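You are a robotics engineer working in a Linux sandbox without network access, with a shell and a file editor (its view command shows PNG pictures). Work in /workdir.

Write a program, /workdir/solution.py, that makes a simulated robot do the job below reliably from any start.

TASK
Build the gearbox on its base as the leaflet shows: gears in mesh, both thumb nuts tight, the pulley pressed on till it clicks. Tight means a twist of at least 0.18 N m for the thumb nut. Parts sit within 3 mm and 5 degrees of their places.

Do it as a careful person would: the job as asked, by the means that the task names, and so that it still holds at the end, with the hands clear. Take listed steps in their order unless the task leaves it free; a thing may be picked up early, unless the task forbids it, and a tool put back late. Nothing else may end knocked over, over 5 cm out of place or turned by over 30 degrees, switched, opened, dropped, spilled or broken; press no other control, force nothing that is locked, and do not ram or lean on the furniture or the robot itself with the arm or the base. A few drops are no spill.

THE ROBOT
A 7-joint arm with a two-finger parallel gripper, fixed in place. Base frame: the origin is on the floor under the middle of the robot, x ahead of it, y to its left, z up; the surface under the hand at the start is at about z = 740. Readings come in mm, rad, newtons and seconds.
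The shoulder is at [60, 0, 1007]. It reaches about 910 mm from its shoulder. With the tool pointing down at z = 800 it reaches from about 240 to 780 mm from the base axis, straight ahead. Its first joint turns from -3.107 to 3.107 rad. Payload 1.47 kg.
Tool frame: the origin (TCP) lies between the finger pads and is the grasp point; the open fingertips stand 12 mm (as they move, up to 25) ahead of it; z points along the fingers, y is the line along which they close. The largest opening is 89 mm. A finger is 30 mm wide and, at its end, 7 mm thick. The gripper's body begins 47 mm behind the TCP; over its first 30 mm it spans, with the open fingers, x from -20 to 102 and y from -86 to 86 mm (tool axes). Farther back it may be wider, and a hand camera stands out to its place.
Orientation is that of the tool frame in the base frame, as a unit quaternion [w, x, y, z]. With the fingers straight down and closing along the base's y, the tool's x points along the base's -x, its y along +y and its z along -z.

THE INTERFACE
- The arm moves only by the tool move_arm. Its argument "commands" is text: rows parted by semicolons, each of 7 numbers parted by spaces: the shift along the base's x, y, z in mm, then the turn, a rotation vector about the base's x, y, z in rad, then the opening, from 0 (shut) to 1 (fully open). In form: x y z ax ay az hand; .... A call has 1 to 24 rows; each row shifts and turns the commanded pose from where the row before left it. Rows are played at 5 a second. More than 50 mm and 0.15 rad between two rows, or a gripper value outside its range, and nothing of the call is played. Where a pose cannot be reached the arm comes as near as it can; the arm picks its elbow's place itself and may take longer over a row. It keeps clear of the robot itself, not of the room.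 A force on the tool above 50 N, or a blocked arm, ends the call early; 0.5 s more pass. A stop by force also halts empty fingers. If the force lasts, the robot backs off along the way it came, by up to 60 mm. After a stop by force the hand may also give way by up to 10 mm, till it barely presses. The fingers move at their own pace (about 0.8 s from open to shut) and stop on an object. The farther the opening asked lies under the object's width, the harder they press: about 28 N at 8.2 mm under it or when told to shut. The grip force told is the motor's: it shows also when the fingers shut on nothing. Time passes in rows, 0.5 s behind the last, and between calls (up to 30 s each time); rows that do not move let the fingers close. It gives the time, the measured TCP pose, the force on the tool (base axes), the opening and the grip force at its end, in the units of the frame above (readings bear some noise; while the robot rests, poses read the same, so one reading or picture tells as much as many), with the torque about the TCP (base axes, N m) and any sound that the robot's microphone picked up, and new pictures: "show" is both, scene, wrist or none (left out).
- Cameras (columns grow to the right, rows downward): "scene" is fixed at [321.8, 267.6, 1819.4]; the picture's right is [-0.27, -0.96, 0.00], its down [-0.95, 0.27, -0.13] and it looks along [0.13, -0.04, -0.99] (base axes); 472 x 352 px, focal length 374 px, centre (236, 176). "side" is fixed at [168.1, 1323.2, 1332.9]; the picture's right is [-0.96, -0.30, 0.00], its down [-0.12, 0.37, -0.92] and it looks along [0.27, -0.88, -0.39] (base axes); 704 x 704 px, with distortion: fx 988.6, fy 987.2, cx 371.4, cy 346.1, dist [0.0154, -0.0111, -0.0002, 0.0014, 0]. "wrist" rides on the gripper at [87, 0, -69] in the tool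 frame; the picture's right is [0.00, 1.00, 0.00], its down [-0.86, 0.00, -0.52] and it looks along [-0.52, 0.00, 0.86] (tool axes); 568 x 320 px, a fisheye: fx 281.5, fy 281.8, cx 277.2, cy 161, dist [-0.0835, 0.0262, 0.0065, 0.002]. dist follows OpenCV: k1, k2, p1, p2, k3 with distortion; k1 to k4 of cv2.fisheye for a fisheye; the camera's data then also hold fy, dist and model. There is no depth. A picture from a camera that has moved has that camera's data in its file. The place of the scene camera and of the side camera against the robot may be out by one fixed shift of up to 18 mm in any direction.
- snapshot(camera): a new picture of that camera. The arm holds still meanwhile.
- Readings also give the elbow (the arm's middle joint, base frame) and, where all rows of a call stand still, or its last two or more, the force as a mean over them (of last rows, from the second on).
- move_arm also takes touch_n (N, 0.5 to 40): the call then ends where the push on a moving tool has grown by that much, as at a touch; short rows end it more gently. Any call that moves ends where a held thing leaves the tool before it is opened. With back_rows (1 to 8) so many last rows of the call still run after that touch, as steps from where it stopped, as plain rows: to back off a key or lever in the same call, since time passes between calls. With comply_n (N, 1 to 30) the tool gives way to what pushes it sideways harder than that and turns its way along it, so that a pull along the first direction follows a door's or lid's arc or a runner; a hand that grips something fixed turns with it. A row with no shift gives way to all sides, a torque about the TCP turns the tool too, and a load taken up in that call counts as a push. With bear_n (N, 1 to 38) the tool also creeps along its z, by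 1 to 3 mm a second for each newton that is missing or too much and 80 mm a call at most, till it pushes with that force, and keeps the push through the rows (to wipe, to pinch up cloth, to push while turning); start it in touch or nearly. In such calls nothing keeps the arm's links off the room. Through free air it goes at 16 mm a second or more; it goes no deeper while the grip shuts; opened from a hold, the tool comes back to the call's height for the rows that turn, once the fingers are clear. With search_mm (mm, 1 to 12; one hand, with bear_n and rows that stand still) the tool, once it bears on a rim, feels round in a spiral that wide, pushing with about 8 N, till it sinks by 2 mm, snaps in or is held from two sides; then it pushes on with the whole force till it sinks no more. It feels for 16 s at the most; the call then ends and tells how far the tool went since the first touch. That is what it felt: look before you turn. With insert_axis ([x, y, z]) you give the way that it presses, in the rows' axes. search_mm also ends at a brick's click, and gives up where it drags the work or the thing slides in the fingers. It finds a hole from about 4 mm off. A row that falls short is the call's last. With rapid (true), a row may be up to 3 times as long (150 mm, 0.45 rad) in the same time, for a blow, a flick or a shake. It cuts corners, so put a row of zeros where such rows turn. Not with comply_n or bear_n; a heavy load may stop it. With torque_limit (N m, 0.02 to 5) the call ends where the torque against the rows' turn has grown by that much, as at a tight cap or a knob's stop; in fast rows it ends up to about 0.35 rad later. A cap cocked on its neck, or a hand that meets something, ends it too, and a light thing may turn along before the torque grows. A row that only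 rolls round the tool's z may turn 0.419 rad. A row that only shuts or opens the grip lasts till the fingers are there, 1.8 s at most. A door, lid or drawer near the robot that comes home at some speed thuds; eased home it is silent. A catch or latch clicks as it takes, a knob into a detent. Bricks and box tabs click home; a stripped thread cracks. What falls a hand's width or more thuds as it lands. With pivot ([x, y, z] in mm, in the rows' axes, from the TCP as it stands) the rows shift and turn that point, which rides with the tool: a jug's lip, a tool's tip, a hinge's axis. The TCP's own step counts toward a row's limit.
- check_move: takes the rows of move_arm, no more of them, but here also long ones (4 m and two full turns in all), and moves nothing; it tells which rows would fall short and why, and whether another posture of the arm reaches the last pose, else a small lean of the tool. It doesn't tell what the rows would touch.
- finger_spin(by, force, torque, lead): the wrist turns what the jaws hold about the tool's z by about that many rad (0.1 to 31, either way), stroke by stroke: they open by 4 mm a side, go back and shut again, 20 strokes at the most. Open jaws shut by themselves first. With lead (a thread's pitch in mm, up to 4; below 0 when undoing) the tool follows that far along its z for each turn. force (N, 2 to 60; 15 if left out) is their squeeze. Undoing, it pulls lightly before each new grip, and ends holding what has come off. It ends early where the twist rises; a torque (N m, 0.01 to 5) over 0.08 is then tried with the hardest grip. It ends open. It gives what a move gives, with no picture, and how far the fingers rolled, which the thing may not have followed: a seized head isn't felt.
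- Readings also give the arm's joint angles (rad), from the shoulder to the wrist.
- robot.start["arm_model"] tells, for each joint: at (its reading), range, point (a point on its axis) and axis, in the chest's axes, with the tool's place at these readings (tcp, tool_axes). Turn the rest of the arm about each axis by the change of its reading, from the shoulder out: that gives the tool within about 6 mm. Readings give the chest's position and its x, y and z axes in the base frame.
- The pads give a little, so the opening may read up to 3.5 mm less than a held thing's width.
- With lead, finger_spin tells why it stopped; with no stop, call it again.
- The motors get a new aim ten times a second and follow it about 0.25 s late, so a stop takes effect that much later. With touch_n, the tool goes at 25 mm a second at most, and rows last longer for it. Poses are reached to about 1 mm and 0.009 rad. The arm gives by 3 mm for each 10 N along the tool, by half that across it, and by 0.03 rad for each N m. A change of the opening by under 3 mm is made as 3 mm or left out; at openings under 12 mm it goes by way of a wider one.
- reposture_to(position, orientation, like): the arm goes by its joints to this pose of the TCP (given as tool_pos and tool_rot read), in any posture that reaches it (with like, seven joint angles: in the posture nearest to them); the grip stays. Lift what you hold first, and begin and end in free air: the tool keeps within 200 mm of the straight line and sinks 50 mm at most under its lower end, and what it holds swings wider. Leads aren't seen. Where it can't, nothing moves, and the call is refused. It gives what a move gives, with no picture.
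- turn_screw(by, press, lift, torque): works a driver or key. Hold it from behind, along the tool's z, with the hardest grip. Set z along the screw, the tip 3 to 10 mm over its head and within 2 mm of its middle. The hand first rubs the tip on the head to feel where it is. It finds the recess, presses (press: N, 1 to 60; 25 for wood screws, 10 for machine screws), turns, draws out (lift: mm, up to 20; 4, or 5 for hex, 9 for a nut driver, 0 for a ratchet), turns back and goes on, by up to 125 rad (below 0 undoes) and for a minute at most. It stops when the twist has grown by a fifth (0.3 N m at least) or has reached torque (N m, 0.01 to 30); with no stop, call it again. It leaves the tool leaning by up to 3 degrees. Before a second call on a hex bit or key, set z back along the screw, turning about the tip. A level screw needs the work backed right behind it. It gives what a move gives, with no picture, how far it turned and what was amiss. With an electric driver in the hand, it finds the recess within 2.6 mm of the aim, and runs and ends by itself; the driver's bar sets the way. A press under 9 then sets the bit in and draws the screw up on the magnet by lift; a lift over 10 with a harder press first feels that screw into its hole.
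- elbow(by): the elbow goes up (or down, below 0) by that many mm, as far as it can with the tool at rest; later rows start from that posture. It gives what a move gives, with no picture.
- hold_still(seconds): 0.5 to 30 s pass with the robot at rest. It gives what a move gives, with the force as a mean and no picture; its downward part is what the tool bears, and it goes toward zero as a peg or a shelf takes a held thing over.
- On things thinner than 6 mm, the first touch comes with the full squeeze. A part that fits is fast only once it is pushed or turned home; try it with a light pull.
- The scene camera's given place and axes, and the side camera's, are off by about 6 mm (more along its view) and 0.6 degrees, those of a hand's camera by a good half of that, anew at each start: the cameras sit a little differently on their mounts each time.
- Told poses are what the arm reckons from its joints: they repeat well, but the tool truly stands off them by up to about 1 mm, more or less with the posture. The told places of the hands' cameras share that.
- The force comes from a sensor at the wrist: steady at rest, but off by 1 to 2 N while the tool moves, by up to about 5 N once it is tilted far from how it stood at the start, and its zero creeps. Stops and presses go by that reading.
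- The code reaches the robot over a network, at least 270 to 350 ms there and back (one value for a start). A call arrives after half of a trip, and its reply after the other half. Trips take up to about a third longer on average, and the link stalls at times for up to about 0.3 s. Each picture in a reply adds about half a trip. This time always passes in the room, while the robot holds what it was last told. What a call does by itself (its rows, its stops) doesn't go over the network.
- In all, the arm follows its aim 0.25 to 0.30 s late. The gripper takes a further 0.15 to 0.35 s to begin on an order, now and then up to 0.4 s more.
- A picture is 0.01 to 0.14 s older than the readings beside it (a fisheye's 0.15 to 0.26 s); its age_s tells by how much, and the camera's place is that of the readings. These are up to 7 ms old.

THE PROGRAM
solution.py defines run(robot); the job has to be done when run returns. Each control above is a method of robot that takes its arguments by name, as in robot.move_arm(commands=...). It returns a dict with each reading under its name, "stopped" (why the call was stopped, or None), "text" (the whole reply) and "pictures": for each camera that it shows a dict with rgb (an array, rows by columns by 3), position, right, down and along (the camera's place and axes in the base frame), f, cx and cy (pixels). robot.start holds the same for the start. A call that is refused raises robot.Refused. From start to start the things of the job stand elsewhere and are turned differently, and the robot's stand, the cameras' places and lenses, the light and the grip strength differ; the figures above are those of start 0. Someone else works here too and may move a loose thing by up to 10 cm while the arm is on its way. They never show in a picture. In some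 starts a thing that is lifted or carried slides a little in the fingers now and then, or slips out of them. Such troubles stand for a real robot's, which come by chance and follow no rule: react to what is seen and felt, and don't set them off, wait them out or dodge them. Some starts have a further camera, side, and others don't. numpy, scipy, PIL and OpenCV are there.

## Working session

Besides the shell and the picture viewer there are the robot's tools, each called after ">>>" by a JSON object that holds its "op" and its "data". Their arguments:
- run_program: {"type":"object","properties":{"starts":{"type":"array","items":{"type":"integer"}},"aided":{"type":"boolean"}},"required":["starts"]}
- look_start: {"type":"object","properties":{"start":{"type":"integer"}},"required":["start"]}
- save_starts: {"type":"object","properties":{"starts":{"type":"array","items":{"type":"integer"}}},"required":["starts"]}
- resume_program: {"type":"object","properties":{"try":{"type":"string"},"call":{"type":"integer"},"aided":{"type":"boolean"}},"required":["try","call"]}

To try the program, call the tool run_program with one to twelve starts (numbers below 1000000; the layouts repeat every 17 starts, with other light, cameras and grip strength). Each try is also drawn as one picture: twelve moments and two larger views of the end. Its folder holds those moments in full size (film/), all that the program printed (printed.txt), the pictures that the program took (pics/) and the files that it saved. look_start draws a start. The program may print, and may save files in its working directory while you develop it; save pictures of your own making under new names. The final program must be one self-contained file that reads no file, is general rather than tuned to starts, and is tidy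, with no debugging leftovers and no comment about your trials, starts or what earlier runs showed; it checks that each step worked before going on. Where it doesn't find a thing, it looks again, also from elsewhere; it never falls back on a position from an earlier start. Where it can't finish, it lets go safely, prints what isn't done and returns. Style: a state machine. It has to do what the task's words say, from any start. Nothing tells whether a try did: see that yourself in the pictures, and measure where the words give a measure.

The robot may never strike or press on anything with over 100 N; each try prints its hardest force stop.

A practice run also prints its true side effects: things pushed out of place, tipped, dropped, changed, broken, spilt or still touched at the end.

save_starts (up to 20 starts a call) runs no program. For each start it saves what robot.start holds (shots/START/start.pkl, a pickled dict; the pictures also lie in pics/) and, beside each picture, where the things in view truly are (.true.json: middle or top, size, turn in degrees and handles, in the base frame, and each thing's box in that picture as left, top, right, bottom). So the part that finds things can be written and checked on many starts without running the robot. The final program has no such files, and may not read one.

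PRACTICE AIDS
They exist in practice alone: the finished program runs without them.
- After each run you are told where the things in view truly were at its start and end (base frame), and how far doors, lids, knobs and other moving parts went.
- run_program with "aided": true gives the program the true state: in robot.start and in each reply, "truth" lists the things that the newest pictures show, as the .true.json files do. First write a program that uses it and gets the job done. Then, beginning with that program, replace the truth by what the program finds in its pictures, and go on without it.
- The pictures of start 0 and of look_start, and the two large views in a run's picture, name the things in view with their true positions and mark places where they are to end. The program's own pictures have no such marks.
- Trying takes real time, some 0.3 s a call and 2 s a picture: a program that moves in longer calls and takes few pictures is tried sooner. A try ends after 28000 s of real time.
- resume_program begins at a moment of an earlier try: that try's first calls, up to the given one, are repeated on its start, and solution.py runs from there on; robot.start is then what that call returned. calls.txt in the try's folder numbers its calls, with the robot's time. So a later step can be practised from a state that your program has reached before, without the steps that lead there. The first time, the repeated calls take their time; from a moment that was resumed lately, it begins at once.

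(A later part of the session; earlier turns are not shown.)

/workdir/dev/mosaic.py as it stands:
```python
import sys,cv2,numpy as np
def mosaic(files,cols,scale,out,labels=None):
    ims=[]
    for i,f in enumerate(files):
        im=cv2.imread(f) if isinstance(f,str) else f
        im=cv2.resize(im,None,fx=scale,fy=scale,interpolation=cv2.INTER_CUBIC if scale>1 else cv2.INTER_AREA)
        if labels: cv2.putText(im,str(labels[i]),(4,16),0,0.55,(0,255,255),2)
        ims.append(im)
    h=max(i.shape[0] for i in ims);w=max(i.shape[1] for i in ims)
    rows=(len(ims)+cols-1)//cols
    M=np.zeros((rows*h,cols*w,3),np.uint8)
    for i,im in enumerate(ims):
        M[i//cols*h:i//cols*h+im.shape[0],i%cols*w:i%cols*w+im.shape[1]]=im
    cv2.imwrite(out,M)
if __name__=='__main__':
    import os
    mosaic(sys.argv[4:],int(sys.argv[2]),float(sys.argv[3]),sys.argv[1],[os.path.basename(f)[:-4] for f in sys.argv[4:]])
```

```bash
cd /workdir && cat src/p3_vision.py
```

```text
# ---------------------------------------------------------------- colours and maps

WOOD = vec(220, 200, 150)


def wood_colour(views):
    """How the bench looks to this camera in this light."""
    pixels = np.vstack([v.smooth[v.free][::7] for v in views]) + 6
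    red, blue = np.log(pixels[:, 0] / pixels[:, 1]), np.log(pixels[:, 2] / pixels[:, 1])
    woody = (abs(red - 0.08) < 0.11) & (abs(blue + 0.27) < 0.15) & (pixels[:, 1] > np.median(pixels[:, 1]))
    return np.median(pixels[woody], 0) - 6 if woody.any() else WOOD


def filled(mask, bridge=3, largest=math.inf):
    """The mask without specks, and with its holes up to `largest` pixels filled."""
    mask = cv2.medianBlur(mask.astype(np.uint8), 3)
    mask = cv2.morphologyEx(mask, cv2.MORPH_CLOSE, cv2.getStructuringElement(cv2.MORPH_ELLIPSE, (bridge, bridge)))
    contours, tree = cv2.findContours(mask, cv2.RETR_CCOMP, cv2.CHAIN_APPROX_SIMPLE)
    for i, contour in enumerate(contours):
        if tree[0, i, 3] >= 0 and cv2.contourArea(contour) < largest:
            cv2.drawContours(mask, contours, i, 1, cv2.FILLED)
    return mask > 0


def name_colours(view, wood):
    """Gives the view one mask for each colour of the kit."""
    r, g, b = np.moveaxis(view.smooth * (WOOD / wood).astype(np.float32) + 6, -1, 0)
    warm, yellow, value = np.log(r / g), np.log(g / b), np.maximum(np.maximum(r, g), b)
    bench = (abs(warm - 0.10) < 0.07) & (abs(yellow - 0.32) < 0.13)
    board = (abs(warm - 0.26) < 0.09) & (abs(yellow - 0.08 - 1.3 * warm) < 0.1)
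    level = np.r_[value[bench & view.free & (value > 70)], 1.45 * value[board & view.free & (value > 70)], 220]
    value = value / np.median(level)
    neutral = (abs(warm) < 0.065) & (abs(yellow - 0.03) < 0.13)
    masks = {
        "red": (warm > 0.22) & (warm > 1.5 * yellow + 0.06) & (value > 0.12),
        "orange": (warm > 0.35) & (yellow > 0.75 * warm) & (yellow < 2.7 * warm) & (value > np.where(warm > 0.7, 0.3, 0.6)),
        "gold": ((yellow > 2.1 * warm + 0.3) | ((yellow > 1) & (yellow > 2 * warm))) & (warm > -0.1) & (warm < 0.75) & (value > 0.25),
        "green": (warm < -0.12) & (yellow > 0.25) & (value > 0.1),
        "blue": (warm < -0.25) & (yellow < -0.12) & (value > 0.15),
        "white": neutral & (value > 0.55),
        "steel": neutral & (value > 0.3),
        "black": ((value < 0.3) & (abs(warm - 0.2) < 0.35)) | (neutral & (value < 0.6)),
    }
    view.colours = {name: filled(mask & view.free, 5, 4000) for name, mask in masks.items()}
    view.colours.update(bench=bench & (value > 0.35), board=board & (value > 0.3), teal=(warm < -0.2) & (abs(yellow) < 0.25))
    view.unexplained = view.free.copy()
    return view


class Map:
    """A level grid of square cells around a centre; layers over it are indexed by x, then y."""

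    def __init__(self, centre, half_x, half_y, cell):
        self.cell, self.corner = cell, vec(centre[0] - half_x, centre[1] - half_y)
        xs, ys = np.arange(0, 2 * half_x + 1, cell), np.arange(0, 2 * half_y + 1, cell)
        self.shape, self.xy = (len(xs), len(ys)), grid(xs, ys) + self.corner

    def at(self, z):
        return np.c_[self.xy, np.broadcast_to(z, len(self.xy))]

    def share(self, views, colour, z):
        """For each cell, were it at height z, the share of the views that show it in this colour."""
        cells = self.at(z)
        votes, total = np.zeros((2, len(cells)))
        for view in views:
            pixels = view.project(cells)
            weight = view.lookup(view.free, pixels) * (250 / norm(cells - view.camera.p)) ** 4
            votes += weight * view.lookup(view.colours[colour], pixels)
            total += weight
        return (votes / (total + 1e-6)).reshape(self.shape).astype(np.float32)

    def read(self, layer, points):
        index = np.clip(np.round((points[..., :2] - self.corner) / self.cell).astype(int), 0, np.array(self.shape) - 1)
        return layer[index[..., 0], index[..., 1]]

    def cover(self, layer, points, value):
        """Sets the cells under the convex hull of the points."""
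        index = np.round((points[:, :2] - self.corner) / self.cell * 16).astype(np.int32)
        cv2.fillConvexPoly(layer, cv2.convexHull(index[:, ::-1].copy()), float(value), shift=4)

    def match(self, patches, yaws, z):
        """The pose at which the patches (layer, x0, x1, y0, y1) stand out most from their rims, and by how much."""
        half = int(max(norm(vec(*patch[2::2])) for patch in patches) / self.cell) + 10
        cells = grid(*[np.arange(-half, half + 1) * self.cell] * 2, [0])
        best, best_contrast = None, -math.inf
        for yaw in yaws:
            x, y, _ = (cells @ rot(UP * yaw)).T.reshape(3, 2 * half + 1, -1)
            contrast = 0
            for layer, x0, x1, y0, y1 in patches:
                beyond = np.max([x0 - x, x - x1, y0 - y, y - y1], 0)
                inside = np.clip(0.5 - beyond / self.cell, 0, 1)
                rim = (beyond < 15) - inside
                contrast += cv2.filter2D(layer, -1, inside / inside.sum() - rim / rim.sum()) / len(patches)
            if contrast.max() > best_contrast:
                best, best_contrast = Frame(vec(*self.xy[contrast.argmax()], z), rot(UP * yaw)), contrast.max()
        return best, best_contrast


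def disc(radius):
    return cv2.getStructuringElement(cv2.MORPH_ELLIPSE, (2 * round(radius) + 1,) * 2)


# ---------------------------------------------------------------- finding the base and calibrating

SLIDING = freedoms([5 * X, 5 * Y], [0.1 * UP])
LEVEL = freedoms([5 * X, 5 * Y, 5 * UP], [0.1 * UP])
TUMBLING = freedoms([5 * X, 5 * Y, 5 * UP], [0.5 * X, 0.5 * Y, 0.5 * UP])


def find_base(views):
    """The rough pose of the blue deck that has a yellow label beside it, if the views show it."""
    area, z = Map(views[0].camera.p, 330, 450, 3.0), TABLE_Z + BASE_HEIGHT
    patches = [(area.share(views, "blue", z), -28, 28, -93, 93), (area.share(views, "gold", z - 12), -44, -30, -100, 100)]
    pose, contrast = area.match(patches, np.arange(0, 360, 3) * DEG, z)
    label = pose.out(grid((-41, -37, -33), np.arange(-90, 91, 5), [0]))
    return pose if contrast > 0.35 and area.read(patches[1][0], label).mean() > 0.25 else None


def calibrate(views, base):
    """Fits the bare base's pose and the camera's seat on the hand to pictures from several sides."""
    mount = NOMINAL_MOUNT
    for blur in (14, 12, 10, 8, 6, 5, 4, 3, 2, 1.5, 1, 0.8, 0.8):
        rows, offsets, weights = [np.zeros((1, 12))], [0.0], [0.0]
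        for view in views:
            view.camera = view.tool @ mount
            points, tangents = visible_outline(Gearbox(), base, view)
            if len(points):
                sensitivity, offset, weight = match_edges(view, points, tangents, blur)
                rows.append(np.hstack([sensitivity, np.cross(points - base.p, sensitivity), -sensitivity @ view.tool.R,
                                       -np.cross(points - view.camera.p, sensitivity) @ view.tool.R]))
                offsets.append(offset)
                weights.append(weight)
        rows, offsets, weights = np.vstack(rows), np.hstack(offsets), np.hstack(weights)
        damping = np.diag(vec(1, 1, 10, 1e6, 1e6, 1e3, 1, 1, 1, 1e6, 1e6, 1e6) * (blur ** 2 if blur > 2 else 0.001))
        step = np.linalg.solve(rows.T * weights @ rows + damping, rows.T @ (weights * offsets))
        base, mount = base.moved(step[:3], step[3:6]), mount.moved(step[6:9], step[9:])
    return base, mount, weights.mean()


# ---------------------------------------------------------------- finding loose parts

SURE, LIKELY = 0.5, 0.33


def best_views(views, point, count=4):
    return sorted((v for v in views if v.sees(point)), key=lambda v: norm(v.camera.p - point))[:count]


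def explain(views, solids):
    """Takes known things out of the search for parts."""
    for view in views:
        view.unexplained &= ~view.silhouette([s for s in solids if view.camera.into(s)[:, 2].min() > 20], grow=3)


class Volume:
    """The space over an area's clear cells, with the pixel that each view shows each of its cells in."""
    levels = TABLE_Z + np.arange(4, 96, 4)

    def __init__(self, views, area, clear):
        self.area, self.sights = area, []
        for view in views:
            near = np.flatnonzero(clear & (norm(area.xy - view.camera.p[:2]) < 1.15 * (view.camera.p[2] - TABLE_Z) + 30))
            numbers = np.arange(view.free.size, dtype=np.int32).reshape(view.size) * view.free
            pixels = [view.lookup(numbers, view.project(area.at(z)[near])) for z in self.levels]
            self.sights.append((view, near, np.array(pixels)))

    def spots(self, colour, size):
        """Places where the views agree on an unexplained patch of this colour and size, clearest first."""
        total, count = np.zeros((2, len(self.levels), len(self.area.xy)), np.float32)
        for view, near, pixels in self.sights:
            sigma = 0.3 * size * view.focal[0] / (view.camera.p[2] - TABLE_Z)
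            patch = cv2.GaussianBlur((view.colours[colour] & view.unexplained).astype(np.float32), (0, 0), sigma)
            around = cv2.blur(patch, (2 * int(5 * sigma) + 1,) * 2)
            total[:, near] += np.sqrt(np.maximum(patch - 0.6 * around, 0)).ravel()[pixels] * (pixels > 0)
            count[:, near] += pixels > 0
        agreed = total / (np.maximum(count, 2) + 0.3)
        strength = agreed.max(0).reshape(self.area.shape)
        peaks = np.flatnonzero((strength >= cv2.dilate(strength, disc(0.6 * size / self.area.cell))) & (strength > 0.25))
        return [vec(*self.area.xy[i], self.levels[agreed[:, i].argmax()]) for i in sorted(peaks, key=lambda i: -strength.flat[i])]


def colour_match(kind, pose, views):
    """How well the part's colour fills its silhouette without spilling over it, from 0 to 1."""
    inside = area = spilt = 0
    for view in views:
        body = view.silhouette([pose.out(solid) for solid in kind.paint])
        near, far = (cv2.dilate(body.view(np.uint8), np.ones((width, width), np.uint8)) for width in (5, 13))
        inside += np.count_nonzero(body & view.colours[kind.colour])
        spilt += np.count_nonzero((far > near) & view.colours[kind.colour] & view.unexplained)
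        area += np.count_nonzero(body & view.free)
    expected = 0.85 if kind.colour != "steel" else 0.15 if abs(pose.axis[2]) > 0.7 else 0.6
    return min(1.0, inside / (expected * area + spilt + 1))


def fit_part(kind, pose, views, freedom, blurs=(3, 2.2, 1.5, 1, 0.8, 0.8)):
    """The part fitted from a first guess, scored by its edges and its colour."""
    pose, edges = fit_pose(kind, pose, views, freedom, blurs)
    part = Part(kind, upended(kind, pose) if kind.either_way and pose.axis[2] < 0 else pose)
    part.score = edges * (0.3 + 0.7 * colour_match(kind, pose, views)) / (2 if part.skin[:, 2].min() < TABLE_Z - 4 else 1)
    return part


def upended(kind, pose):
    return pose @ Frame(UP * kind.height, rot(Y * math.pi))


def best_of(parts):
    return max(filter(None, parts), key=lambda part: part.score, default=None)


def is_slender(kind):
    return kind.height > 3 * kind.radius


def fit_upright(kind, spot, views):
    """The best fit of a part that stands on the bench or on a board and has its colour at the spot."""
    fits = []
    for z in (TABLE_Z, TABLE_Z + BOARD_HEIGHT):
        if z - 8 < spot[2] < z + kind.height + 14:
            place = spot if is_slender(kind) and kind is not PINION else np.mean([v.on_level(v.project(spot), z + kind.heart[2]) for v in views], 0)
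            guess, _ = fit_pose(kind, Frame(vec(*place[:2], z)), views, SLIDING, (4, 3, 2))
            fits.append(fit_part(kind, guess, views, LEVEL, (1.5, 1, 0.8, 0.8)))
    return best_of(fits)


def fit_any_way(kind, spot, views):
    """The best fit of a part that may stand, lean, lie or be upside down around the spot."""
    tilts, turns = ((75, 90, 105), 24) if is_slender(kind) else ((25, 55, 90, 125), 8)
    axes = [UP, -UP] + [math.sin(t * DEG) * compass(a) + math.cos(t * DEG) * UP for t in tilts for a in np.arange(turns) * 2 * math.pi / turns]
    slides = (-20, -10, 0, 10, 20) if is_slender(kind) and kind is not PINION else (0,)
    rough = [Frame(spot + (slide - kind.heart[2]) * axis, swing(UP, axis)) for axis in axes for slide in slides
             if axis[2] > -0.01 or not kind.either_way]
    if len(slides) > 1:
        rough = sorted(rough, key=lambda pose: -colour_match(kind, pose, views[:2]))[:30]
    fits = sorted((fit_part(kind, pose, views[:3], TUMBLING, (4, 3, 2.2, 1.5)) for pose in rough), key=lambda part: -part.score)
    return best_of([fit_upright(kind, spot, views)]
                   + [fit_part(kind, part.pose, views, TUMBLING, (3, 2.2, 2.2, 1.5, 1.5, 1, 0.8, 0.8)) for part in fits[:5]])


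def find_plate(views, area):
    """The best fit of the plate to the blue that is not yet explained."""
    for view in views:
        view.colours["spare blue"] = view.colours["blue"] & view.unexplained
    fits = []
    for z in TABLE_Z + vec(3, 21):
        pose, contrast = area.match([(area.share(views, "spare blue", z + 5), -28, 28, -93, 93)], np.arange(-90, 90, 3) * DEG, z)
        if contrast > 0.3:
            near = sorted(views, key=lambda view: norm(view.camera.p - pose.p))[:4]
            fits.append(fit_part(PLATE, pose, near, TUMBLING * (1, 1, 1, 0.1, 0.1, 0.2), (6, 5, 4, 3, 2.2, 1.5, 1, 0.8, 0.8)))
    return best_of(fits)


def find_parts(views, area, clear, wanted, hints):
    """Looks for the wanted kinds of part over the area's clear cells; the hints are likely places for shafts.

    Gives the parts found and the best of the fits that fell short.
    """
    wanted, found, doubts = list(wanted), [], []
    volume = Volume(views, area, clear)

    def accept(fits, least):
        for part in sorted(filter(None, fits), key=lambda fit: -fit.score):
            if part.kind in wanted and not any(part.contains(p.centre) or p.contains(part.centre) for p in found):
                if part.score < least:
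                    doubts.append(part)
                    continue
                wanted.remove(part.kind)
                found.append(part)
                explain(views, part.solids)

    if PLATE in wanted:
        accept([find_plate(views, area)], LIKELY)
    for fit, least, spare in ((fit_upright, SURE, 8), (fit_upright, SURE - 0.05, 8), (fit_any_way, LIKELY, 2)):
        for colour in ("orange", "red", "green", "gold", "white", "black", "steel"):
            fits = []
            for kind in dict.fromkeys(k for k in wanted if k.colour == colour):
                size = 12 if is_slender(kind) and kind is not PINION else 1.8 * kind.radius
                spots = volume.spots(colour, size)[:wanted.count(kind) + spare]
                if is_slender(kind) and fit is fit_upright:
                    spots += [hint + kind.heart for hint in hints]
                fits += [fit(kind, spot, best_views(views, spot)) for spot in spots if len(best_views(views, spot)) > 1]
            accept(fits, least)
    return found, sorted((part for part in doubts if part.kind in wanted), key=lambda part: -part.score)


def tooth_phase(band, pose, views):
    """The compass direction of one of an upright gear's teeth."""
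    angles = np.arange(band.teeth * 16) * 2 * math.pi / (band.teeth * 16)
    wave = 0
    for view in views:
        radii = vec(band.root - 1.5, band.root + 1.5, band.root + 2.3, band.root + 3.1)
        pixels = view.project(pose.out(UP * band.high) + radii[:, None, None] * compass(angles))
        colours = view.sample(pixels)
        likeness = -norm(colours[1:] - colours[0]).mean(0).reshape(band.teeth, -1)
        likeness = (likeness - likeness.mean(1, keepdims=True)) / (likeness.std(1, keepdims=True) + 8)
        seen = view.lookup(view.free, pixels).all(0).reshape(band.teeth, -1).all(1)
        wave += np.sum(likeness[seen] * np.exp(1j * band.teeth * angles[:16]))
    return np.angle(wave) / band.teeth
```

```bash
cd /workdir && cat src/p4_bench.py src/p5_arm.py; cat dev/load.py dev/spy.py dev/build.sh
```

```text
# ---------------------------------------------------------------- what is known of the bench

class Terrain:
    """The height of everything on the bench, also grown sideways by several margins."""

    def __init__(self, area, ground, solids):
        self.area, self.heights = area, np.full(area.shape, TABLE_Z, np.float32)
        for solid in sorted(solids, key=lambda points: points[:, 2].max()):
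            area.cover(self.heights, solid, solid[:, 2].max())
        self.heights = np.maximum(self.heights, ground)
        self.grown = {}

    def gaps(self, points, margin):
        """How far each point is above the highest thing within `margin` of it."""
        if margin not in self.grown:
            self.grown[margin] = cv2.dilate(self.heights, disc(margin))
        return points[..., 2] - self.area.read(self.grown[margin], points)


class Bench:
    """The gearbox, the loose parts and the things that the hand has to keep off."""

    def __init__(self, base):
        self.base, self.gearbox = base, Gearbox()
        self.loose, self.doubts = [], []
        self.area = Map(base.p, 420, 700, 1.0)
        self.ground = np.full(self.area.shape, TABLE_Z, np.float32)
        self.bare = np.zeros(self.area.shape, bool)
        self.boards, self.hints, self.leaflet, self.edge = [], [], None, None

    def terrain(self, without=None):
        solids = self.boards + [self.base.out(solid) for solid in self.gearbox.solids]
        return Terrain(self.area, self.ground, solids + [s for part in self.loose if part is not without for s in part.solids])

    def chart(self, views):
        """Finds the boards, the leaflet, the cloths and the bench's edge in views of the whole bench."""
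        area = Map(self.area.corner + (420, 700), 420, 700, 4.0)
        bench, white, red, teal = (area.share(views, colour, TABLE_Z) for colour in ("bench", "white", "red", "teal"))
        brown = area.share(views, "board", TABLE_Z + BOARD_HEIGHT)
        wood = cv2.morphologyEx((bench + brown > 0.3).astype(np.uint8), cv2.MORPH_OPEN, disc(2))
        outline = max(cv2.findContours(wood, cv2.RETR_EXTERNAL, cv2.CHAIN_APPROX_SIMPLE)[0], key=cv2.contourArea)
        self.edge = cv2.boxPoints(cv2.minAreaRect(outline))[:, ::-1] * area.cell + area.corner
        self.chart_boards(views, area, brown)

        cells = self.area.at(TABLE_Z)
        cloth = cv2.morphologyEx(filled(red + teal > 0.5, 5).astype(np.uint8), cv2.MORPH_OPEN, disc(6))
        heights = 45.0 * area.read(cloth, cells)
        pose, contrast = area.match([(white, 0, 60, -210, 210)], np.arange(-45, 45, 1.5) * DEG, TABLE_Z)
        self.leaflet = pose if contrast > 0.12 else None
        if self.leaflet:
            x, y, _ = pose.into(cells).T
            heights = np.maximum(heights, np.clip(2 * (x + 5), 0, 285) * (abs(y) < 220))
        self.ground = (TABLE_Z + heights).reshape(self.area.shape).astype(np.float32)
        self.bare = area.read(filled(wood, 5, 400), cells).reshape(self.area.shape)

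    def chart_boards(self, views, area, brown):
        self.boards, self.hints = [], []
        pale = area.share(views, "bench", TABLE_Z + 23) - area.share(views, "board", TABLE_Z + 23)
        for _ in range(2):
            pose, contrast = area.match([(brown, -120, 120, -100, 100)], np.arange(-45, 45, 2) * DEG, TABLE_Z + BOARD_HEIGHT)
            if contrast < 0.2:
                return
            pose, _ = fit_pose(BOARD, pose, views, SLIDING, (5, 4, 3, 2, 1.5, 1))
            area.cover(brown, pose.out(BOARD.slab * 1.1), 0)
            racked = area.read(pale, pose.out(grid((85, 99), np.arange(-80, 81, 5), [0]))).mean() > -0.1
            self.boards += [pose.out(solid) for solid in [BOARD.slab] + (BOARD.rack if racked else BOARD.pegs)]
            self.hints += list(pose.out(BOARD.rack_holes)) if racked else []

    def explain_known(self, views, parts):
        explain(views, [self.base.out(solid) for solid in self.gearbox.solids] + [s for part in parts for s in part.solids])
        if self.leaflet:
            tiles = grid(np.arange(0, 300, 50), np.arange(-212, 212, 53), [0])
            explain(views, [self.leaflet.out((tile + grid((0, 50), (0, 53), [0])) @ rot(Y * LEAFLET_SLOPE)) for tile in tiles])

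    def take_stock(self, views, kinds, centre, half_x, half_y):
        """Renews the list of loose parts around the centre; `kinds` are all that should lie about."""
        self.loose = [part for part in self.loose if np.any(abs(part.centre - centre)[:2] > (half_x - 15, half_y - 15))]
        wanted = list(kinds)
        for part in self.loose:
            wanted.remove(part.kind)
        self.explain_known(views, self.loose)
        clear = np.zeros(self.area.shape, np.uint8)
        self.area.cover(clear, self.edge, 1)
        area = Map(centre, half_x, half_y, 3.0)
        found, self.doubts = find_parts(views, area, self.area.read((clear > 0) & (self.ground < TABLE_Z + 20), area.xy), wanted,
                                        [hint for hint in self.hints if not any(part.contains(hint) for part in self.loose)])
        self.loose += found

# ---------------------------------------------------------------- moving the arm

SHOULDER = vec(60, 0, 1007)
WRIST_REACH = 638.0
HEADING_RANGE = 140 * DEG


def azimuth(point):
    return bearing_of(point - SHOULDER)


def heading_of(pose):
    """The tool's heading, counted so that the last joint stays away from its ends."""
    outward = azimuth(pose.p)
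    return outward + wrap(bearing_of(swing(pose.axis, -UP) @ pose.R[:, 0]) - outward)


def within_reach(pose):
    flange = pose.p - 247 * pose.axis - SHOULDER
    wrist = flange - 76 * unit(flange - (flange @ pose.axis) * pose.axis)
    return 190 < norm(wrist) < WRIST_REACH and abs(heading_of(pose) - azimuth(pose.p)) < HEADING_RANGE


class Arm:
    """Turns goal poses into rows, and keeps track of the pose that the motors were last told."""

    def __init__(self, robot):
        self.robot = robot
        self.mount = NOMINAL_MOUNT
        self.sounds = ""
        self.note(robot.start)
        self.aim, self.grip = self.pose, self.opening
        rough = azimuth(self.pose.p) - robot.start["joint angles"][6]
        self.heading = rough + wrap(heading_of(self.pose) - rough)

    def note(self, reply):
        self.reply = reply
        self.pose = Frame(vec(*reply["tool_pos"]), Rotation.from_quat(np.roll(reply["tool_rot"], -1)).as_matrix())
        self.opening = float(reply["opening"])
        self.force = vec(*reply["contact_force"])

    def view(self, reply=None):
        picture = (reply or self.reply)["pictures"]["wrist"]
        axes = Rotation.from_matrix(np.column_stack([picture[k] for k in ("right", "down", "along")])).as_matrix()
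        return View(picture, Frame(self.pose.p, axes @ NOMINAL_MOUNT.R.T), self.opening, self.mount)

    def path(self, goals, step=40.0, turn=0.14):
        """Poses, with their headings, at most one row apart from the aim through the goals."""
        poses = [(self.aim, self.heading)]
        for goal in goals:
            start, heading = poses[-1]
            a = np.r_[start.p, rotvec(swing(-UP, start.axis)), heading]
            b = np.r_[goal.p, rotvec(swing(-UP, goal.axis)), heading_of(goal)]
            count = max(1, math.ceil(norm((b - a)[:3]) / step), math.ceil((norm((b - a)[3:6]) + abs(b - a)[6]) / turn))
            for x in np.linspace(a, b, count + 1)[1:]:
                poses.append((Frame(x[:3], rot(x[3:6]) @ tool_axes(x[6])), x[6]))
        return poses

    def rows(self, poses):
        grip = float(np.clip(self.grip / FULL_OPENING, 0, 1))
        return "; ".join(" ".join(f"{v:.5f}" for v in (*(b.p - a.p), *rotvec(b.R @ a.R.T), grip))
                         for (a, _), (b, _) in zip(poses, poses[1:]))

    def move(self, *goals, grip=None, step=40.0, turn=0.14, rest=0, look=False, **options):
        """Goes through the goals; tells whether it got to the end without a stop."""
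        self.grip = self.grip if grip is None else grip
        poses = self.path(goals, step, turn)
        poses += poses[-1:] * max(rest, 2 * look, not goals)
        for first in range(0, len(poses) - 1, 24):
            leg = poses[first:first + 25]
            if look and first + 25 >= len(poses):
                options["show"] = "wrist"
            self.note(self.robot.move_arm(commands=self.rows(leg), **options))
            self.aim, self.heading = leg[-1]
            if self.reply["stopped"]:
                self.resync()
                return False
        if norm(self.force) < 4:
            gain = 0.3 if norm(self.pose.p - self.aim.p) < 2 else 1.0
            self.resync(gain)
        return True

    def resync(self, gain=1.0):
        self.aim = self.aim.moved(gain * (self.pose.p - self.aim.p), gain * rotvec(self.pose.R @ self.aim.R.T))
        self.heading += wrap(heading_of(self.aim) - self.heading)

import sys,glob,pickle,time,json
sys.path.insert(0,'/workdir/dev')
from mosaic import mosaic
exec(compile(''.join(open(f).read() for f in sorted(glob.glob('/workdir/src/p*.py'))),'SRC','exec'))
np.set_printoptions(precision=2,suppress=True,linewidth=200)
def mkview(r,mount=NOMINAL_MOUNT):
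    p=r['pictures']['wrist']
    C=Rotation.from_matrix(np.array([p['right'],p['down'],p['along']]).T).as_matrix()
    return View(p,Frame(vec(*r['tool_pos']),C@NOMINAL_MOUNT.R.T),r['opening'],mount)
def overlay(v,sets,centre=None,h=60,s=3):
    im=np.clip(v.image,0,255).astype(np.uint8)[...,::-1].copy()
    if centre is None: o=np.zeros(2); 
    else:
        c=np.round(v.project(vec(*centre))).astype(int); c=np.clip(c,-100,700);o=c-h
        im=cv2.copyMakeBorder(im,400,600,400,400,cv2.BORDER_CONSTANT)[o[1]+400:o[1]+400+2*h,o[0]+400:o[0]+400+2*h]
    im=cv2.resize(im,None,fx=s,fy=s,interpolation=cv2.INTER_CUBIC)
    for k,P in enumerate(sets):
        if len(P):
            for q in (v.project(P)-o+.5)*s-.5:
                if abs(q).max()<5000: cv2.circle(im,(int(round(q[0])),int(round(q[1]))),1 if s>2 else 0,[(0,255,0),(255,0,255),(255,255,0)][k%3],-1)
    return im
def loadlog(n,st=None):
    d=glob.glob('/workdir/runs/%03d_*'%n+('' if st is None else 'start%d'%st))[0]
    L=pickle.load(open(d+'/log.pkl','rb'))
    for r in L:
        for p in (r.get('pictures') or {}).values():
            if 'png' in p: p['rgb']=cv2.imdecode(p.pop('png'),-1)
    return L
def haspic(r): return 'wrist' in (r.get('pictures') or {})

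SURVEYS=[(4,17),(4,18),(4,19)]+[(5,s) for s in (3,4,5,7,8,9,10,11,12,33)]
def truth(st):
    seen={}
    for c in ['scene','wrist','side']:
        for t in json.load(open(f'/workdir/shots/{st%17}/pics/000_{c}.true.json'))['things']: seen[(t['name'],tuple(t['centre']))]=t
    return list(seen.values())
def survey(st):
    n=dict((s,n) for n,s in SURVEYS)[st];c=pickle.load(open('/workdir/dev/cal.pkl','rb'))[st]
    return Frame(*c[:2]),[mkview(r,Frame(*c[2:])) for r in loadlog(n,st) if r['tag']=='survey' and haspic(r)]
BYNAME={k.name:k for k in (BEARING,PINION,PLAIN_SHAFT,HEX_SHAFT,WIDE_SPACER,NARROW_SPACER,DOUBLE_GEAR,OUTPUT_GEAR,STANDOFF,NUT,PULLEY,PLATE)}
def ortho(V,c,z,hx,hy,s=1):
    P=grid(np.arange(-hx,hx,1/s)+c[0],np.arange(-hy,hy,1/s)+c[1],[z]).reshape(int(2*hx*s),int(2*hy*s),3)
    out=np.zeros(P.shape,np.float32);best=np.full(P.shape[:2],1e9)
    for v in V:
        d=norm((P-v.camera.p)[...,:2]);k=v.sees(P)&(d<best);out[k]=v.sample(v.project(P))[k];best[k]=d[k]
    return np.clip(out,0,255).astype(np.uint8)[...,::-1].copy()


LOG = []


class Spy:
    def __init__(self, robot):
        self._r, self.start, self.Refused = robot, robot.start, robot.Refused
        self.tag = ""

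    def __getattr__(self, name):
        def call(**kw):
            r = getattr(self._r, name)(**kw)
            LOG.append(dict(r, call=name, kw=kw, tag=self.tag))
            return r
        return call


_run = main if "main" in globals() else run


def run(robot):
    import pickle
    try:
        _run(Spy(robot))
    finally:
        for r in LOG:
            for p in (r.get("pictures") or {}).values():
                p["png"] = cv2.imencode(".png", np.asarray(p.pop("rgb")))[1]
        pickle.dump(LOG, open("log.pkl", "wb"))
#!/bin/bash
# build.sh final | [dev files]
cd /workdir
if [ "$1" == final ]; then cat src/p*.py > solution.py; else cat src/p*.py "$@" dev/spy.py > solution.py; fi
python3 -c "import ast;ast.parse(open('/workdir/solution.py').read())" && wc -l solution.py
date
```

```bash
cd /workdir && cat dev/explib.py dev/det0.py dev/show.py dev/mosaic.py; cat dev/exp4.py dev/exp5.py
```

```text
import pickle, json
np.set_printoptions(precision=2, suppress=True, linewidth=200)
def truth_of(st):
    seen={}
    for c in ['scene','wrist','side']:
        for t in json.load(open(f'/workdir/shots/{st%17}/pics/000_{c}.true.json'))['things']: seen[(t['name'],tuple(t['centre']))]=t
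    return list(seen.values())

def start_seq(robot, a):
    robot.tag = "over"
    a.move(Frame(vec(470, 50, 1020), tool_axes(0, 25 * DEG)), grip=89, look=True)
    v = a.view(); wood = wood_colour([v])
    base = find_base(name_colours(v, wood))
    robot.tag = "cal"
    views = []
    for x, y, z, heading, pitch in [(0, -60, 100, 90, 35), (-10, -25, 95, 125, 0), (25, 10, 115, 65, -15), (-10, 0, 95, 0, 0), (25, -10, 115, -65, -15), (-10, 25, 95, -125, 0), (0, 60, 100, -90, 35)]:
        a.move(Frame(base.p + (x, y, z), tool_axes(heading * DEG, pitch * DEG)), look=True)
        views.append(a.view())
    base, a.mount, score = calibrate(views, base)
    print('base', base.p, (rotvec(base.R) * 1e3), (a.mount.p - NOMINAL_MOUNT.p), round(score, 2))
    pickle.dump((base.p, base.R, a.mount.p, a.mount.R), open('/workdir/dev/st.pkl', 'wb'))
    return base

def reload(a):
    c = pickle.load(open('/workdir/dev/st.pkl', 'rb'))
    a.mount = Frame(*c[2:])
    return Frame(*c[:2])

def tr(a, kind, near):
    T = [t for t in a.reply.get('truth', []) if t['name'] == kind.name]
    return min(T, key=lambda t: norm(vec(*t['centre']) - near)) if T else None

def say(a, label):
    extra = [l for l in a.reply['text'].split('\n') if l.split(':')[0] not in ('time','tool_pos','tool_rot','contact_force','torque','opening','finger_force','joint angles','elbow','chest position','chest axes') and not l.startswith('joints allow')]
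    print(' ', label, a.pose.p - BASEP[0], 'F', a.force, 'T', a.reply['torque'], 'o', a.opening, ' '.join(extra).replace('the force on the tool changed by as much as was asked','TOUCH').split('; the commanded')[0][:300])
BASEP = [vec(0,0,0)]

def pick(robot, a, kind, foot, heading, depth, open_by=12):
    """depth: height of the fingertips above the part's foot"""
    R = tool_axes(heading)
    robot.tag = 'meas ' + kind.name
    a.move(Frame(vec(*a.aim.p[:2], max(a.aim.p[2], 900)), a.aim.R))
    for _ in range(3):
        top = Frame(foot + UP * (kind.height + 50), tool_axes(heading, 20 * DEG))
        top = top.moved(np.r_[(foot - (top @ a.mount).p)[:2], 0]); top.p[2] = max(top.p[2], 875)
        a.move(Frame(vec(*top.p[:2], 900), top.R), top, grip=min(89, 2 * kind.grip.radius + open_by), look=True)
        v1 = a.view()
        a.move(Frame(foot + UP * (kind.height + 60), R), Frame(foot + UP * (kind.height + 35), R), look=True)
        v2 = a.view()
        t = tr(a, kind, foot)
        if t and 3 < norm(vec(*t['centre'])[:2] - foot[:2]):
            print('moved', t['centre']); foot = vec(*t['centre'][:2], t['foot_top_z'][0]); a.move(a.aim.moved(UP * 70)); continue
        break
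    pose, sc = fit_pose(kind, Frame(foot), [v1, v2], SHIFTING)
    print(kind.name, 'fit', pose.p - foot, round(sc, 2))
    width = 2 * kind.grip.radius
    g = Frame(pose.p + UP * (depth + tip_reach(width)), R)
    robot.tag = 'grasp ' + kind.name
    a.move(g.moved(UP * (a.aim.p[2] - g.p[2])), g, touch_n=5, step=5)
    a.move(grip=0, look=True); 
    held = a.pose.inverse() @ pose
    v = a.view()
    p2, sc = fit_pose(kind, pose, [v], freedoms([5 * X, 5 * Y]))
    print('  shut', a.opening, a.reply['finger_force'], 'held', held.p, 'seen', a.pose.into(p2.p), round(sc, 2))
    held = v.tool.inverse() @ p2
    a.move(Frame(vec(*a.aim.p[:2], 880 + depth), a.aim.R), step=20)
    return held

def hover(robot, a, kind, held, target, heading, height):
    robot.tag = 'hover ' + kind.name
    R = tool_axes(heading)
    g = Frame(target + UP * height - R @ held.p, R)
    a.move(Frame(vec(*g.p[:2], max(a.aim.p[2], g.p[2])), R), g, look=True)
    v = a.view()
    p2, sc = fit_pose(kind, v.tool @ held, [v], freedoms([5 * X, 5 * Y]))
    p3, sc3 = fit_pose(kind, v.tool @ held, [v], TUMBLING)
    print('  in hand', v.tool.into(p2.p), round(sc, 2), 'free', v.tool.into(p3.p), p3.axis @ v.tool.R, round(sc3, 2))
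    held = v.tool.inverse() @ p2
    g = Frame(target + UP * height - R @ held.p, R)
    a.move(g, rest=1)
    print('  err', (a.pose @ held).p - target)
    return held

def release(robot, a, kind, target, by=8):
    robot.tag = 'release ' + kind.name
    a.move(grip=a.opening + by)
    a.move(a.aim.moved(UP * 45), step=10, look=True)
    t = tr(a, kind, target + UP * kind.height / 2)
    if t: print('  truth', vec(*t['centre']) - BASEP[0], t['foot_top_z'], t['tilt'], t['yaw'])

def findit(robot,a,kind,c):
    V=[];robot.tag='find'
    a.move(Frame(vec(*a.aim.p[:2], max(a.aim.p[2], 900)), a.aim.R))
    for d in (20,90):
        a.move(Frame(vec(c[0],c[1]+d,890), tool_axes(-90*DEG,20*DEG)), grip=89, look=True); V.append(a.view())
    w=wood_colour(V); [name_colours(v,w) for v in V]
    p=best_of(filter(None,[fit_upright(kind,s,V) for s in colour_spots(V,kind.colour,Map(c,40,40,2.),24)]))
    print('found',p.pose.p,p.score)
    return vec(*p.pose.p[:2],740 if p.pose.p[2]<746 else 751)
from load import *
from multiprocessing import Pool
KINDS=[BEARING]*6+[PINION,PLAIN_SHAFT,HEX_SHAFT,WIDE_SPACER,NARROW_SPACER,DOUBLE_GEAR,OUTPUT_GEAR,STANDOFF,STANDOFF,PLATE,NUT,NUT,PULLEY]
def job(st):
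    cv2.setNumThreads(1)
    b,V=survey(st);w=wood_colour(V);t=time.time();o=[]
    for v in V: name_colours(v,w)
    B=Bench(b);B.chart(V);t1=time.time()
    B.take_stock(V,KINDS,b.p,260,500);T=truth(st);miss=list(KINDS)
    for p in B.loose:
        miss.remove(p.kind)
        m=sorted([x for x in T if x['name']==p.kind.name],key=lambda x:norm(p.centre-x['centre']))
        e=norm(p.centre-m[0]['centre']) if m else 0; tl=round(p.pose.tilt/DEG)
        o.append(p.kind.name.split()[-1 if p.kind in (BEARING,PLATE,NUT,STANDOFF) else 0][:4]+' %.2f'%p.score+(f' ERR{e:.0f}' if e>2.5 else '')+(f" T{tl}/{m[0]['tilt'] if m else '?'}" if tl>3 or m and m[0]['tilt']>3 else ''))
    s=.7;im=ortho(V,b.p,751,300,520,s)
    for col,S in (((255,0,0),B.boards+([B.leaflet.out(grid((0,5),(-210,210),[0]))] if B.leaflet else [])+[np.c_[B.edge,np.zeros(4)]]),((0,255,0),[x for p in B.loose for x in p.solids])):
        for x in S: cv2.polylines(im,[cv2.convexHull(np.round(((x-b.p)[:,1::-1]+(520,300))*s).astype(np.int32))],True,col,1)
    pickle.dump(dict(base=(b.p,b.R),ground=B.ground,bare=B.bare,boards=B.boards,loose=[(p.kind.name,p.pose.p,p.pose.R) for p in B.loose]),open(f'/tmp/bench{st}.pkl','wb'))
    return f'== {st} t={t1-t:.0f}+{time.time()-t1:.0f} MISSING {[k.name for k in miss]} {[(d.kind.name,round(d.score,2)) for d in B.doubts[:3]]}\n  '+', '.join(o),im[::-1,::-1]
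if __name__=='__main__':
    S=list(map(int,sys.argv[1:])) or [17,18,19,3,5,7,8,9,10,11,12,33]
    R=Pool(2).map(job,S,1)
    for r in R: print(r[0])
    mosaic([r[1] for r in R[:6]],2,1,'/workdir/view/a.png',S)
    if len(R)>6: mosaic([r[1] for r in R[6:12]],2,1,'/workdir/view/b.png',S[6:])
from load import *
# show.py run start from to [cols scale]
n,st,a,b=map(int,sys.argv[1:5]);L=loadlog(n,st)
cols=int(sys.argv[5]) if len(sys.argv)>5 else 3;sc=float(sys.argv[6]) if len(sys.argv)>6 else 0.8
I=[(i,r) for i,r in enumerate(L) if a<=i<=b and haspic(r)]
mosaic([r['pictures']['wrist']['rgb'][...,::-1].copy() for i,r in I],cols,sc,'/workdir/view/a.png',[f"{i} {r['tag']}" for i,r in I])
import sys,cv2,numpy as np
def mosaic(files,cols,scale,out,labels=None):
    ims=[]
    for i,f in enumerate(files):
        im=cv2.imread(f) if isinstance(f,str) else f
        im=cv2.resize(im,None,fx=scale,fy=scale,interpolation=cv2.INTER_CUBIC if scale>1 else cv2.INTER_AREA)
        if labels: cv2.putText(im,str(labels[i]),(4,16),0,0.55,(0,255,255),2)
        ims.append(im)
    h=max(i.shape[0] for i in ims);w=max(i.shape[1] for i in ims)
    rows=(len(ims)+cols-1)//cols
    M=np.zeros((rows*h,cols*w,3),np.uint8)
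    for i,im in enumerate(ims):
        M[i//cols*h:i//cols*h+im.shape[0],i%cols*w:i%cols*w+im.shape[1]]=im
    cv2.imwrite(out,M)
if __name__=='__main__':
    import os
    mosaic(sys.argv[4:],int(sys.argv[2]),float(sys.argv[3]),sys.argv[1],[os.path.basename(f)[:-4] for f in sys.argv[4:]])

def nut(a): print([ (t['yaw']) for t in a.reply['truth'] if 'nut' in t['name'] or 'plate' in t['name']], 'heard' in a.reply['text'])
def main(robot):
    a = Arm(robot)
    base = reload(a); base = base.moved((-1.3,0.1,0.5),(0,0,.01)); a.mount = a.mount.moved(UP*-0.5); BASEP[0] = base.p
    for k in range(3): a.move(rest=3); print(a.reply['torque'])
    a.move(grip=0)
    for sgn,n in ((1,12),(-1,32)):
      for k in range(n):
        a.move(a.aim.moved(turn=sgn*UP*3*DEG),show='wrist' if k%4==3 else 'none'); print(round(a.pose.yaw/DEG),a.reply['torque'][2],'H' if 'heard' in a.reply['text'] else '',end='; ')
        if k%4==3: nut(a)
    a.move(grip=42,look=True); nut(a)

def main(robot):
    a = Arm(robot)
    cam=vec(*robot.start['pictures']['side']['position']); p=vec(390,600,930)
    a.move(Frame(vec(470, 50, 1020), tool_axes(0, 25 * DEG)))
    d=unit(cam-(p+UP*90)); R=tool_axes(bearing_of(d),math.asin(d[2]))
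    for roll,op in ((0,89),(0,40),(0,14),(90,14),(90,70),(-90,30)):
        a.move(Frame(p,R@rot(UP*roll*DEG)),grip=op,rest=5)
        robot.snapshot(camera='side')
    for h,t,p in [(0,62,(470,0,900)),(60,62,(470,0,900)),(100,55,(470,0,900)),(0,-28,(470,0,900)),(90,-28,(470,0,900)),(130,-28,(470,0,900)),(130,30,(470,0,900)),(-130,45,(470,0,900)),(0,0,(330,0,880)),(0,45,(330,0,880))]:
        g=Frame(vec(*p),tool_axes(h*DEG,t*DEG)); t0=a.reply['time']; a.move(g); print(h,t,p,within_reach(g),a.pose.p-g.p,a.reply['joint angles'],a.reply['elbow'],a.reply['stopped'],round(a.reply['time']-t0))
    pickle.dump({k:v for k,v in robot.start.items() if k!='pictures'},open('/workdir/dev/start0.pkl','wb'))
```

View /workdir/start0/pics/000_side.png

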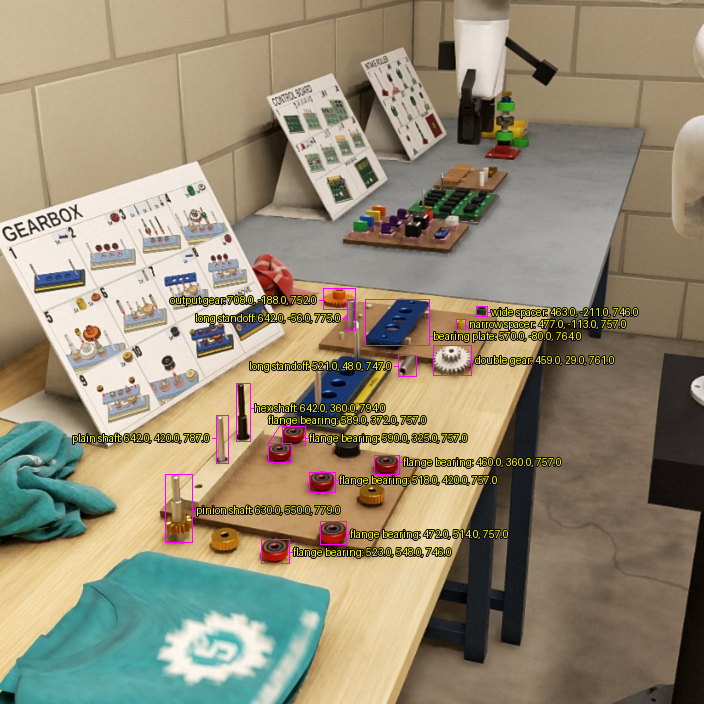

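```bash
cd /workdir/dev && export OMP_NUM_THREADS=1 OPENBLAS_NUM_THREADS=1 && time python3 det0.py
```

```text
== 17 t=2+15 MISSING [] []
  plat 0.91, outp 0.68, bear 0.87, bear 0.85, bear 0.85, bear 0.85, bear 0.83, bear 0.80, wide 0.70, narr 0.85, nut 0.74, nut 0.64, pull 0.84, hex 0.60, pini 0.40, doub 0.67 T20/21, stan 0.54 ERR3 T88/90, stan 0.45 ERR21 T75/90, plai 0.34 ERR411 T8/0
== 18 t=2+19 MISSING ['flange bearing'] [('flange bearing', np.float64(0.44)), ('flange bearing', np.float64(0.44)), ('flange bearing', np.float64(0.26))]
  plat 0.86, outp 0.69, bear 0.72, bear 0.69, bear 0.69, bear 0.64, bear 0.60 ERR11, wide 0.67, narr 0.76, nut 0.65, doub 0.67, pull 0.81, hex 0.56, stan 0.66, plai 0.53, nut 0.54 T52/?, pini 0.37, stan 0.42 ERR451 T4/0
== 19 t=2+18 MISSING ['pinion shaft', 'plain shaft'] [('pinion shaft', np.float64(0.31)), ('plain shaft', np.float64(0.31)), ('plain shaft', np.float64(0.31))]
  plat 0.91, outp 0.67, bear 0.80, bear 0.78, bear 0.77, bear 0.76, bear 0.72, bear 0.60, wide 0.68, narr 0.78, nut 0.75, hex 0.60, stan 0.76, nut 0.64 T5/?, doub 0.38 ERR22 T92/0, pull 0.82 T35/?, stan 0.35 ERR315 T51/0
== 3 t=2+17 MISSING ['flange bearing', 'flange bearing'] [('flange bearing', np.float64(0.42)), ('flange bearing', np.float64(0.42)), ('flange bearing', np.float64(0.26))]
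  plat 0.85, outp 0.71, bear 0.69, bear 0.67, bear 0.57, bear 0.55, wide 0.57, narr 0.76, nut 0.61, doub 0.65, pull 0.65, stan 0.62, stan 0.61, plai 0.54, hex 0.49, pini 0.44, nut 0.41 T60/?
== 5 t=1+23 MISSING ['flange bearing'] [('flange bearing', np.float64(0.42)), ('flange bearing', np.float64(0.42)), ('flange bearing', np.float64(0.31))]
  plat 0.91, outp 0.72, bear 0.80, bear 0.79, bear 0.77, bear 0.73, bear 0.69, wide 0.66, narr 0.81, pull 0.78, hex 0.57, stan 0.85, plai 0.58, nut 0.59 T50/?, nut 0.52 T53/?, pini 0.42 ERR4, doub 0.73, stan 0.41 ERR5 T89/90
== 7 t=1+12 MISSING ['flange bearing', 'flange bearing'] [('flange bearing', np.float64(0.34)), ('flange bearing', np.float64(0.34)), ('flange bearing', np.float64(0.3))]
  plat 0.90, outp 0.62, bear 0.75, bear 0.57 ERR5, bear 0.54 ERR10, wide 0.64, narr 0.84, nut 0.64, nut 0.63, doub 0.64, pull 0.71, hex 0.51, stan 0.70, stan 0.51 ERR546, plai 0.47, bear 0.75 ERR4 T13/0, pini 0.34 ERR3
== 8 t=2+24 MISSING ['flange bearing', 'pinion shaft', 'plain shaft'] [('flange bearing', np.float64(0.49)), ('plain shaft', np.float64(0.36)), ('pinion shaft', np.float64(0.32))]
  plat 0.84, outp 0.50, bear 0.69, bear 0.65, bear 0.54 ERR4, bear 0.50, wide 0.56, nut 0.73, narr 0.71, hex 0.52, stan 0.77, stan 0.65, bear 0.49 ERR4, nut 0.54 T48/?, doub 0.68, pull 0.61 T31/?
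== 9 t=2+11 MISSING ['pinion shaft', 'plain shaft'] [('plain shaft', np.float64(0.36)), ('plain shaft', np.float64(0.36)), ('pinion shaft', np.float64(0.28))]
  plat 0.86, outp 0.55, bear 0.79, bear 0.72, bear 0.64, bear 0.63, bear 0.55 ERR3 T0/16, bear 0.52, wide 0.65, narr 0.71, nut 0.68, nut 0.54, doub 0.67, pull 0.82, hex 0.56, stan 0.67, stan 0.65
== 10 t=1+17 MISSING ['flange bearing'] [('flange bearing', np.float64(0.42)), ('flange bearing', np.float64(0.42)), ('flange bearing', np.float64(0.32))]
  plat 0.83, bear 0.64, bear 0.61, bear 0.57, narr 0.74, nut 0.70, doub 0.65, pull 0.73, hex 0.52, stan 0.81, stan 0.64, plai 0.51, outp 0.68, bear 0.55 T61/59, bear 0.52 T37/38, wide 0.69 ERR3 T89/90, nut 0.58 T20/?, pini 0.39
== 11 t=2+15 MISSING ['flange bearing'] [('flange bearing', np.float64(0.26)), ('flange bearing', np.float64(0.19)), ('flange bearing', np.float64(0.19))]
  plat 0.91, bear 0.78, bear 0.72, bear 0.55 ERR4, bear 0.54, bear 0.54, wide 0.74, narr 0.80, nut 0.70, doub 0.74, pull 0.80, hex 0.57, stan 0.72, stan 0.61, plai 0.61, outp 0.68 T13/13, nut 0.70 T46/?, pini 0.41 T93/85
== 12 t=2+11 MISSING ['flange bearing'] [('flange bearing', np.float64(0.48)), ('flange bearing', np.float64(0.29)), ('flange bearing', np.float64(0.29))]
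  plat 0.85, bear 0.79, bear 0.70, bear 0.66, bear 0.55, wide 0.63, narr 0.76, nut 0.71, nut 0.66, doub 0.66, pull 0.77, hex 0.55, stan 0.65, plai 0.59, stan 0.55, bear 0.48 ERR10, outp 0.38, pini 0.36
== 33 t=1+15 MISSING ['plain shaft', 'long standoff'] [('long standoff', np.float64(0.44)), ('long standoff', np.float64(0.44)), ('plain shaft', np.float64(0.38))]
  plat 0.89, outp 0.65, bear 0.87, bear 0.83, bear 0.78, bear 0.62 ERR3, bear 0.57, narr 0.78, nut 0.69, nut 0.51, doub 0.64, pull 0.81, hex 0.57, stan 0.68, wide 0.48 ERR4 T0/90, bear 0.68 ERR3 T18/0, pini 0.35
real	1m51.657s
user	3m35.007s
sys	0m1.232s
```

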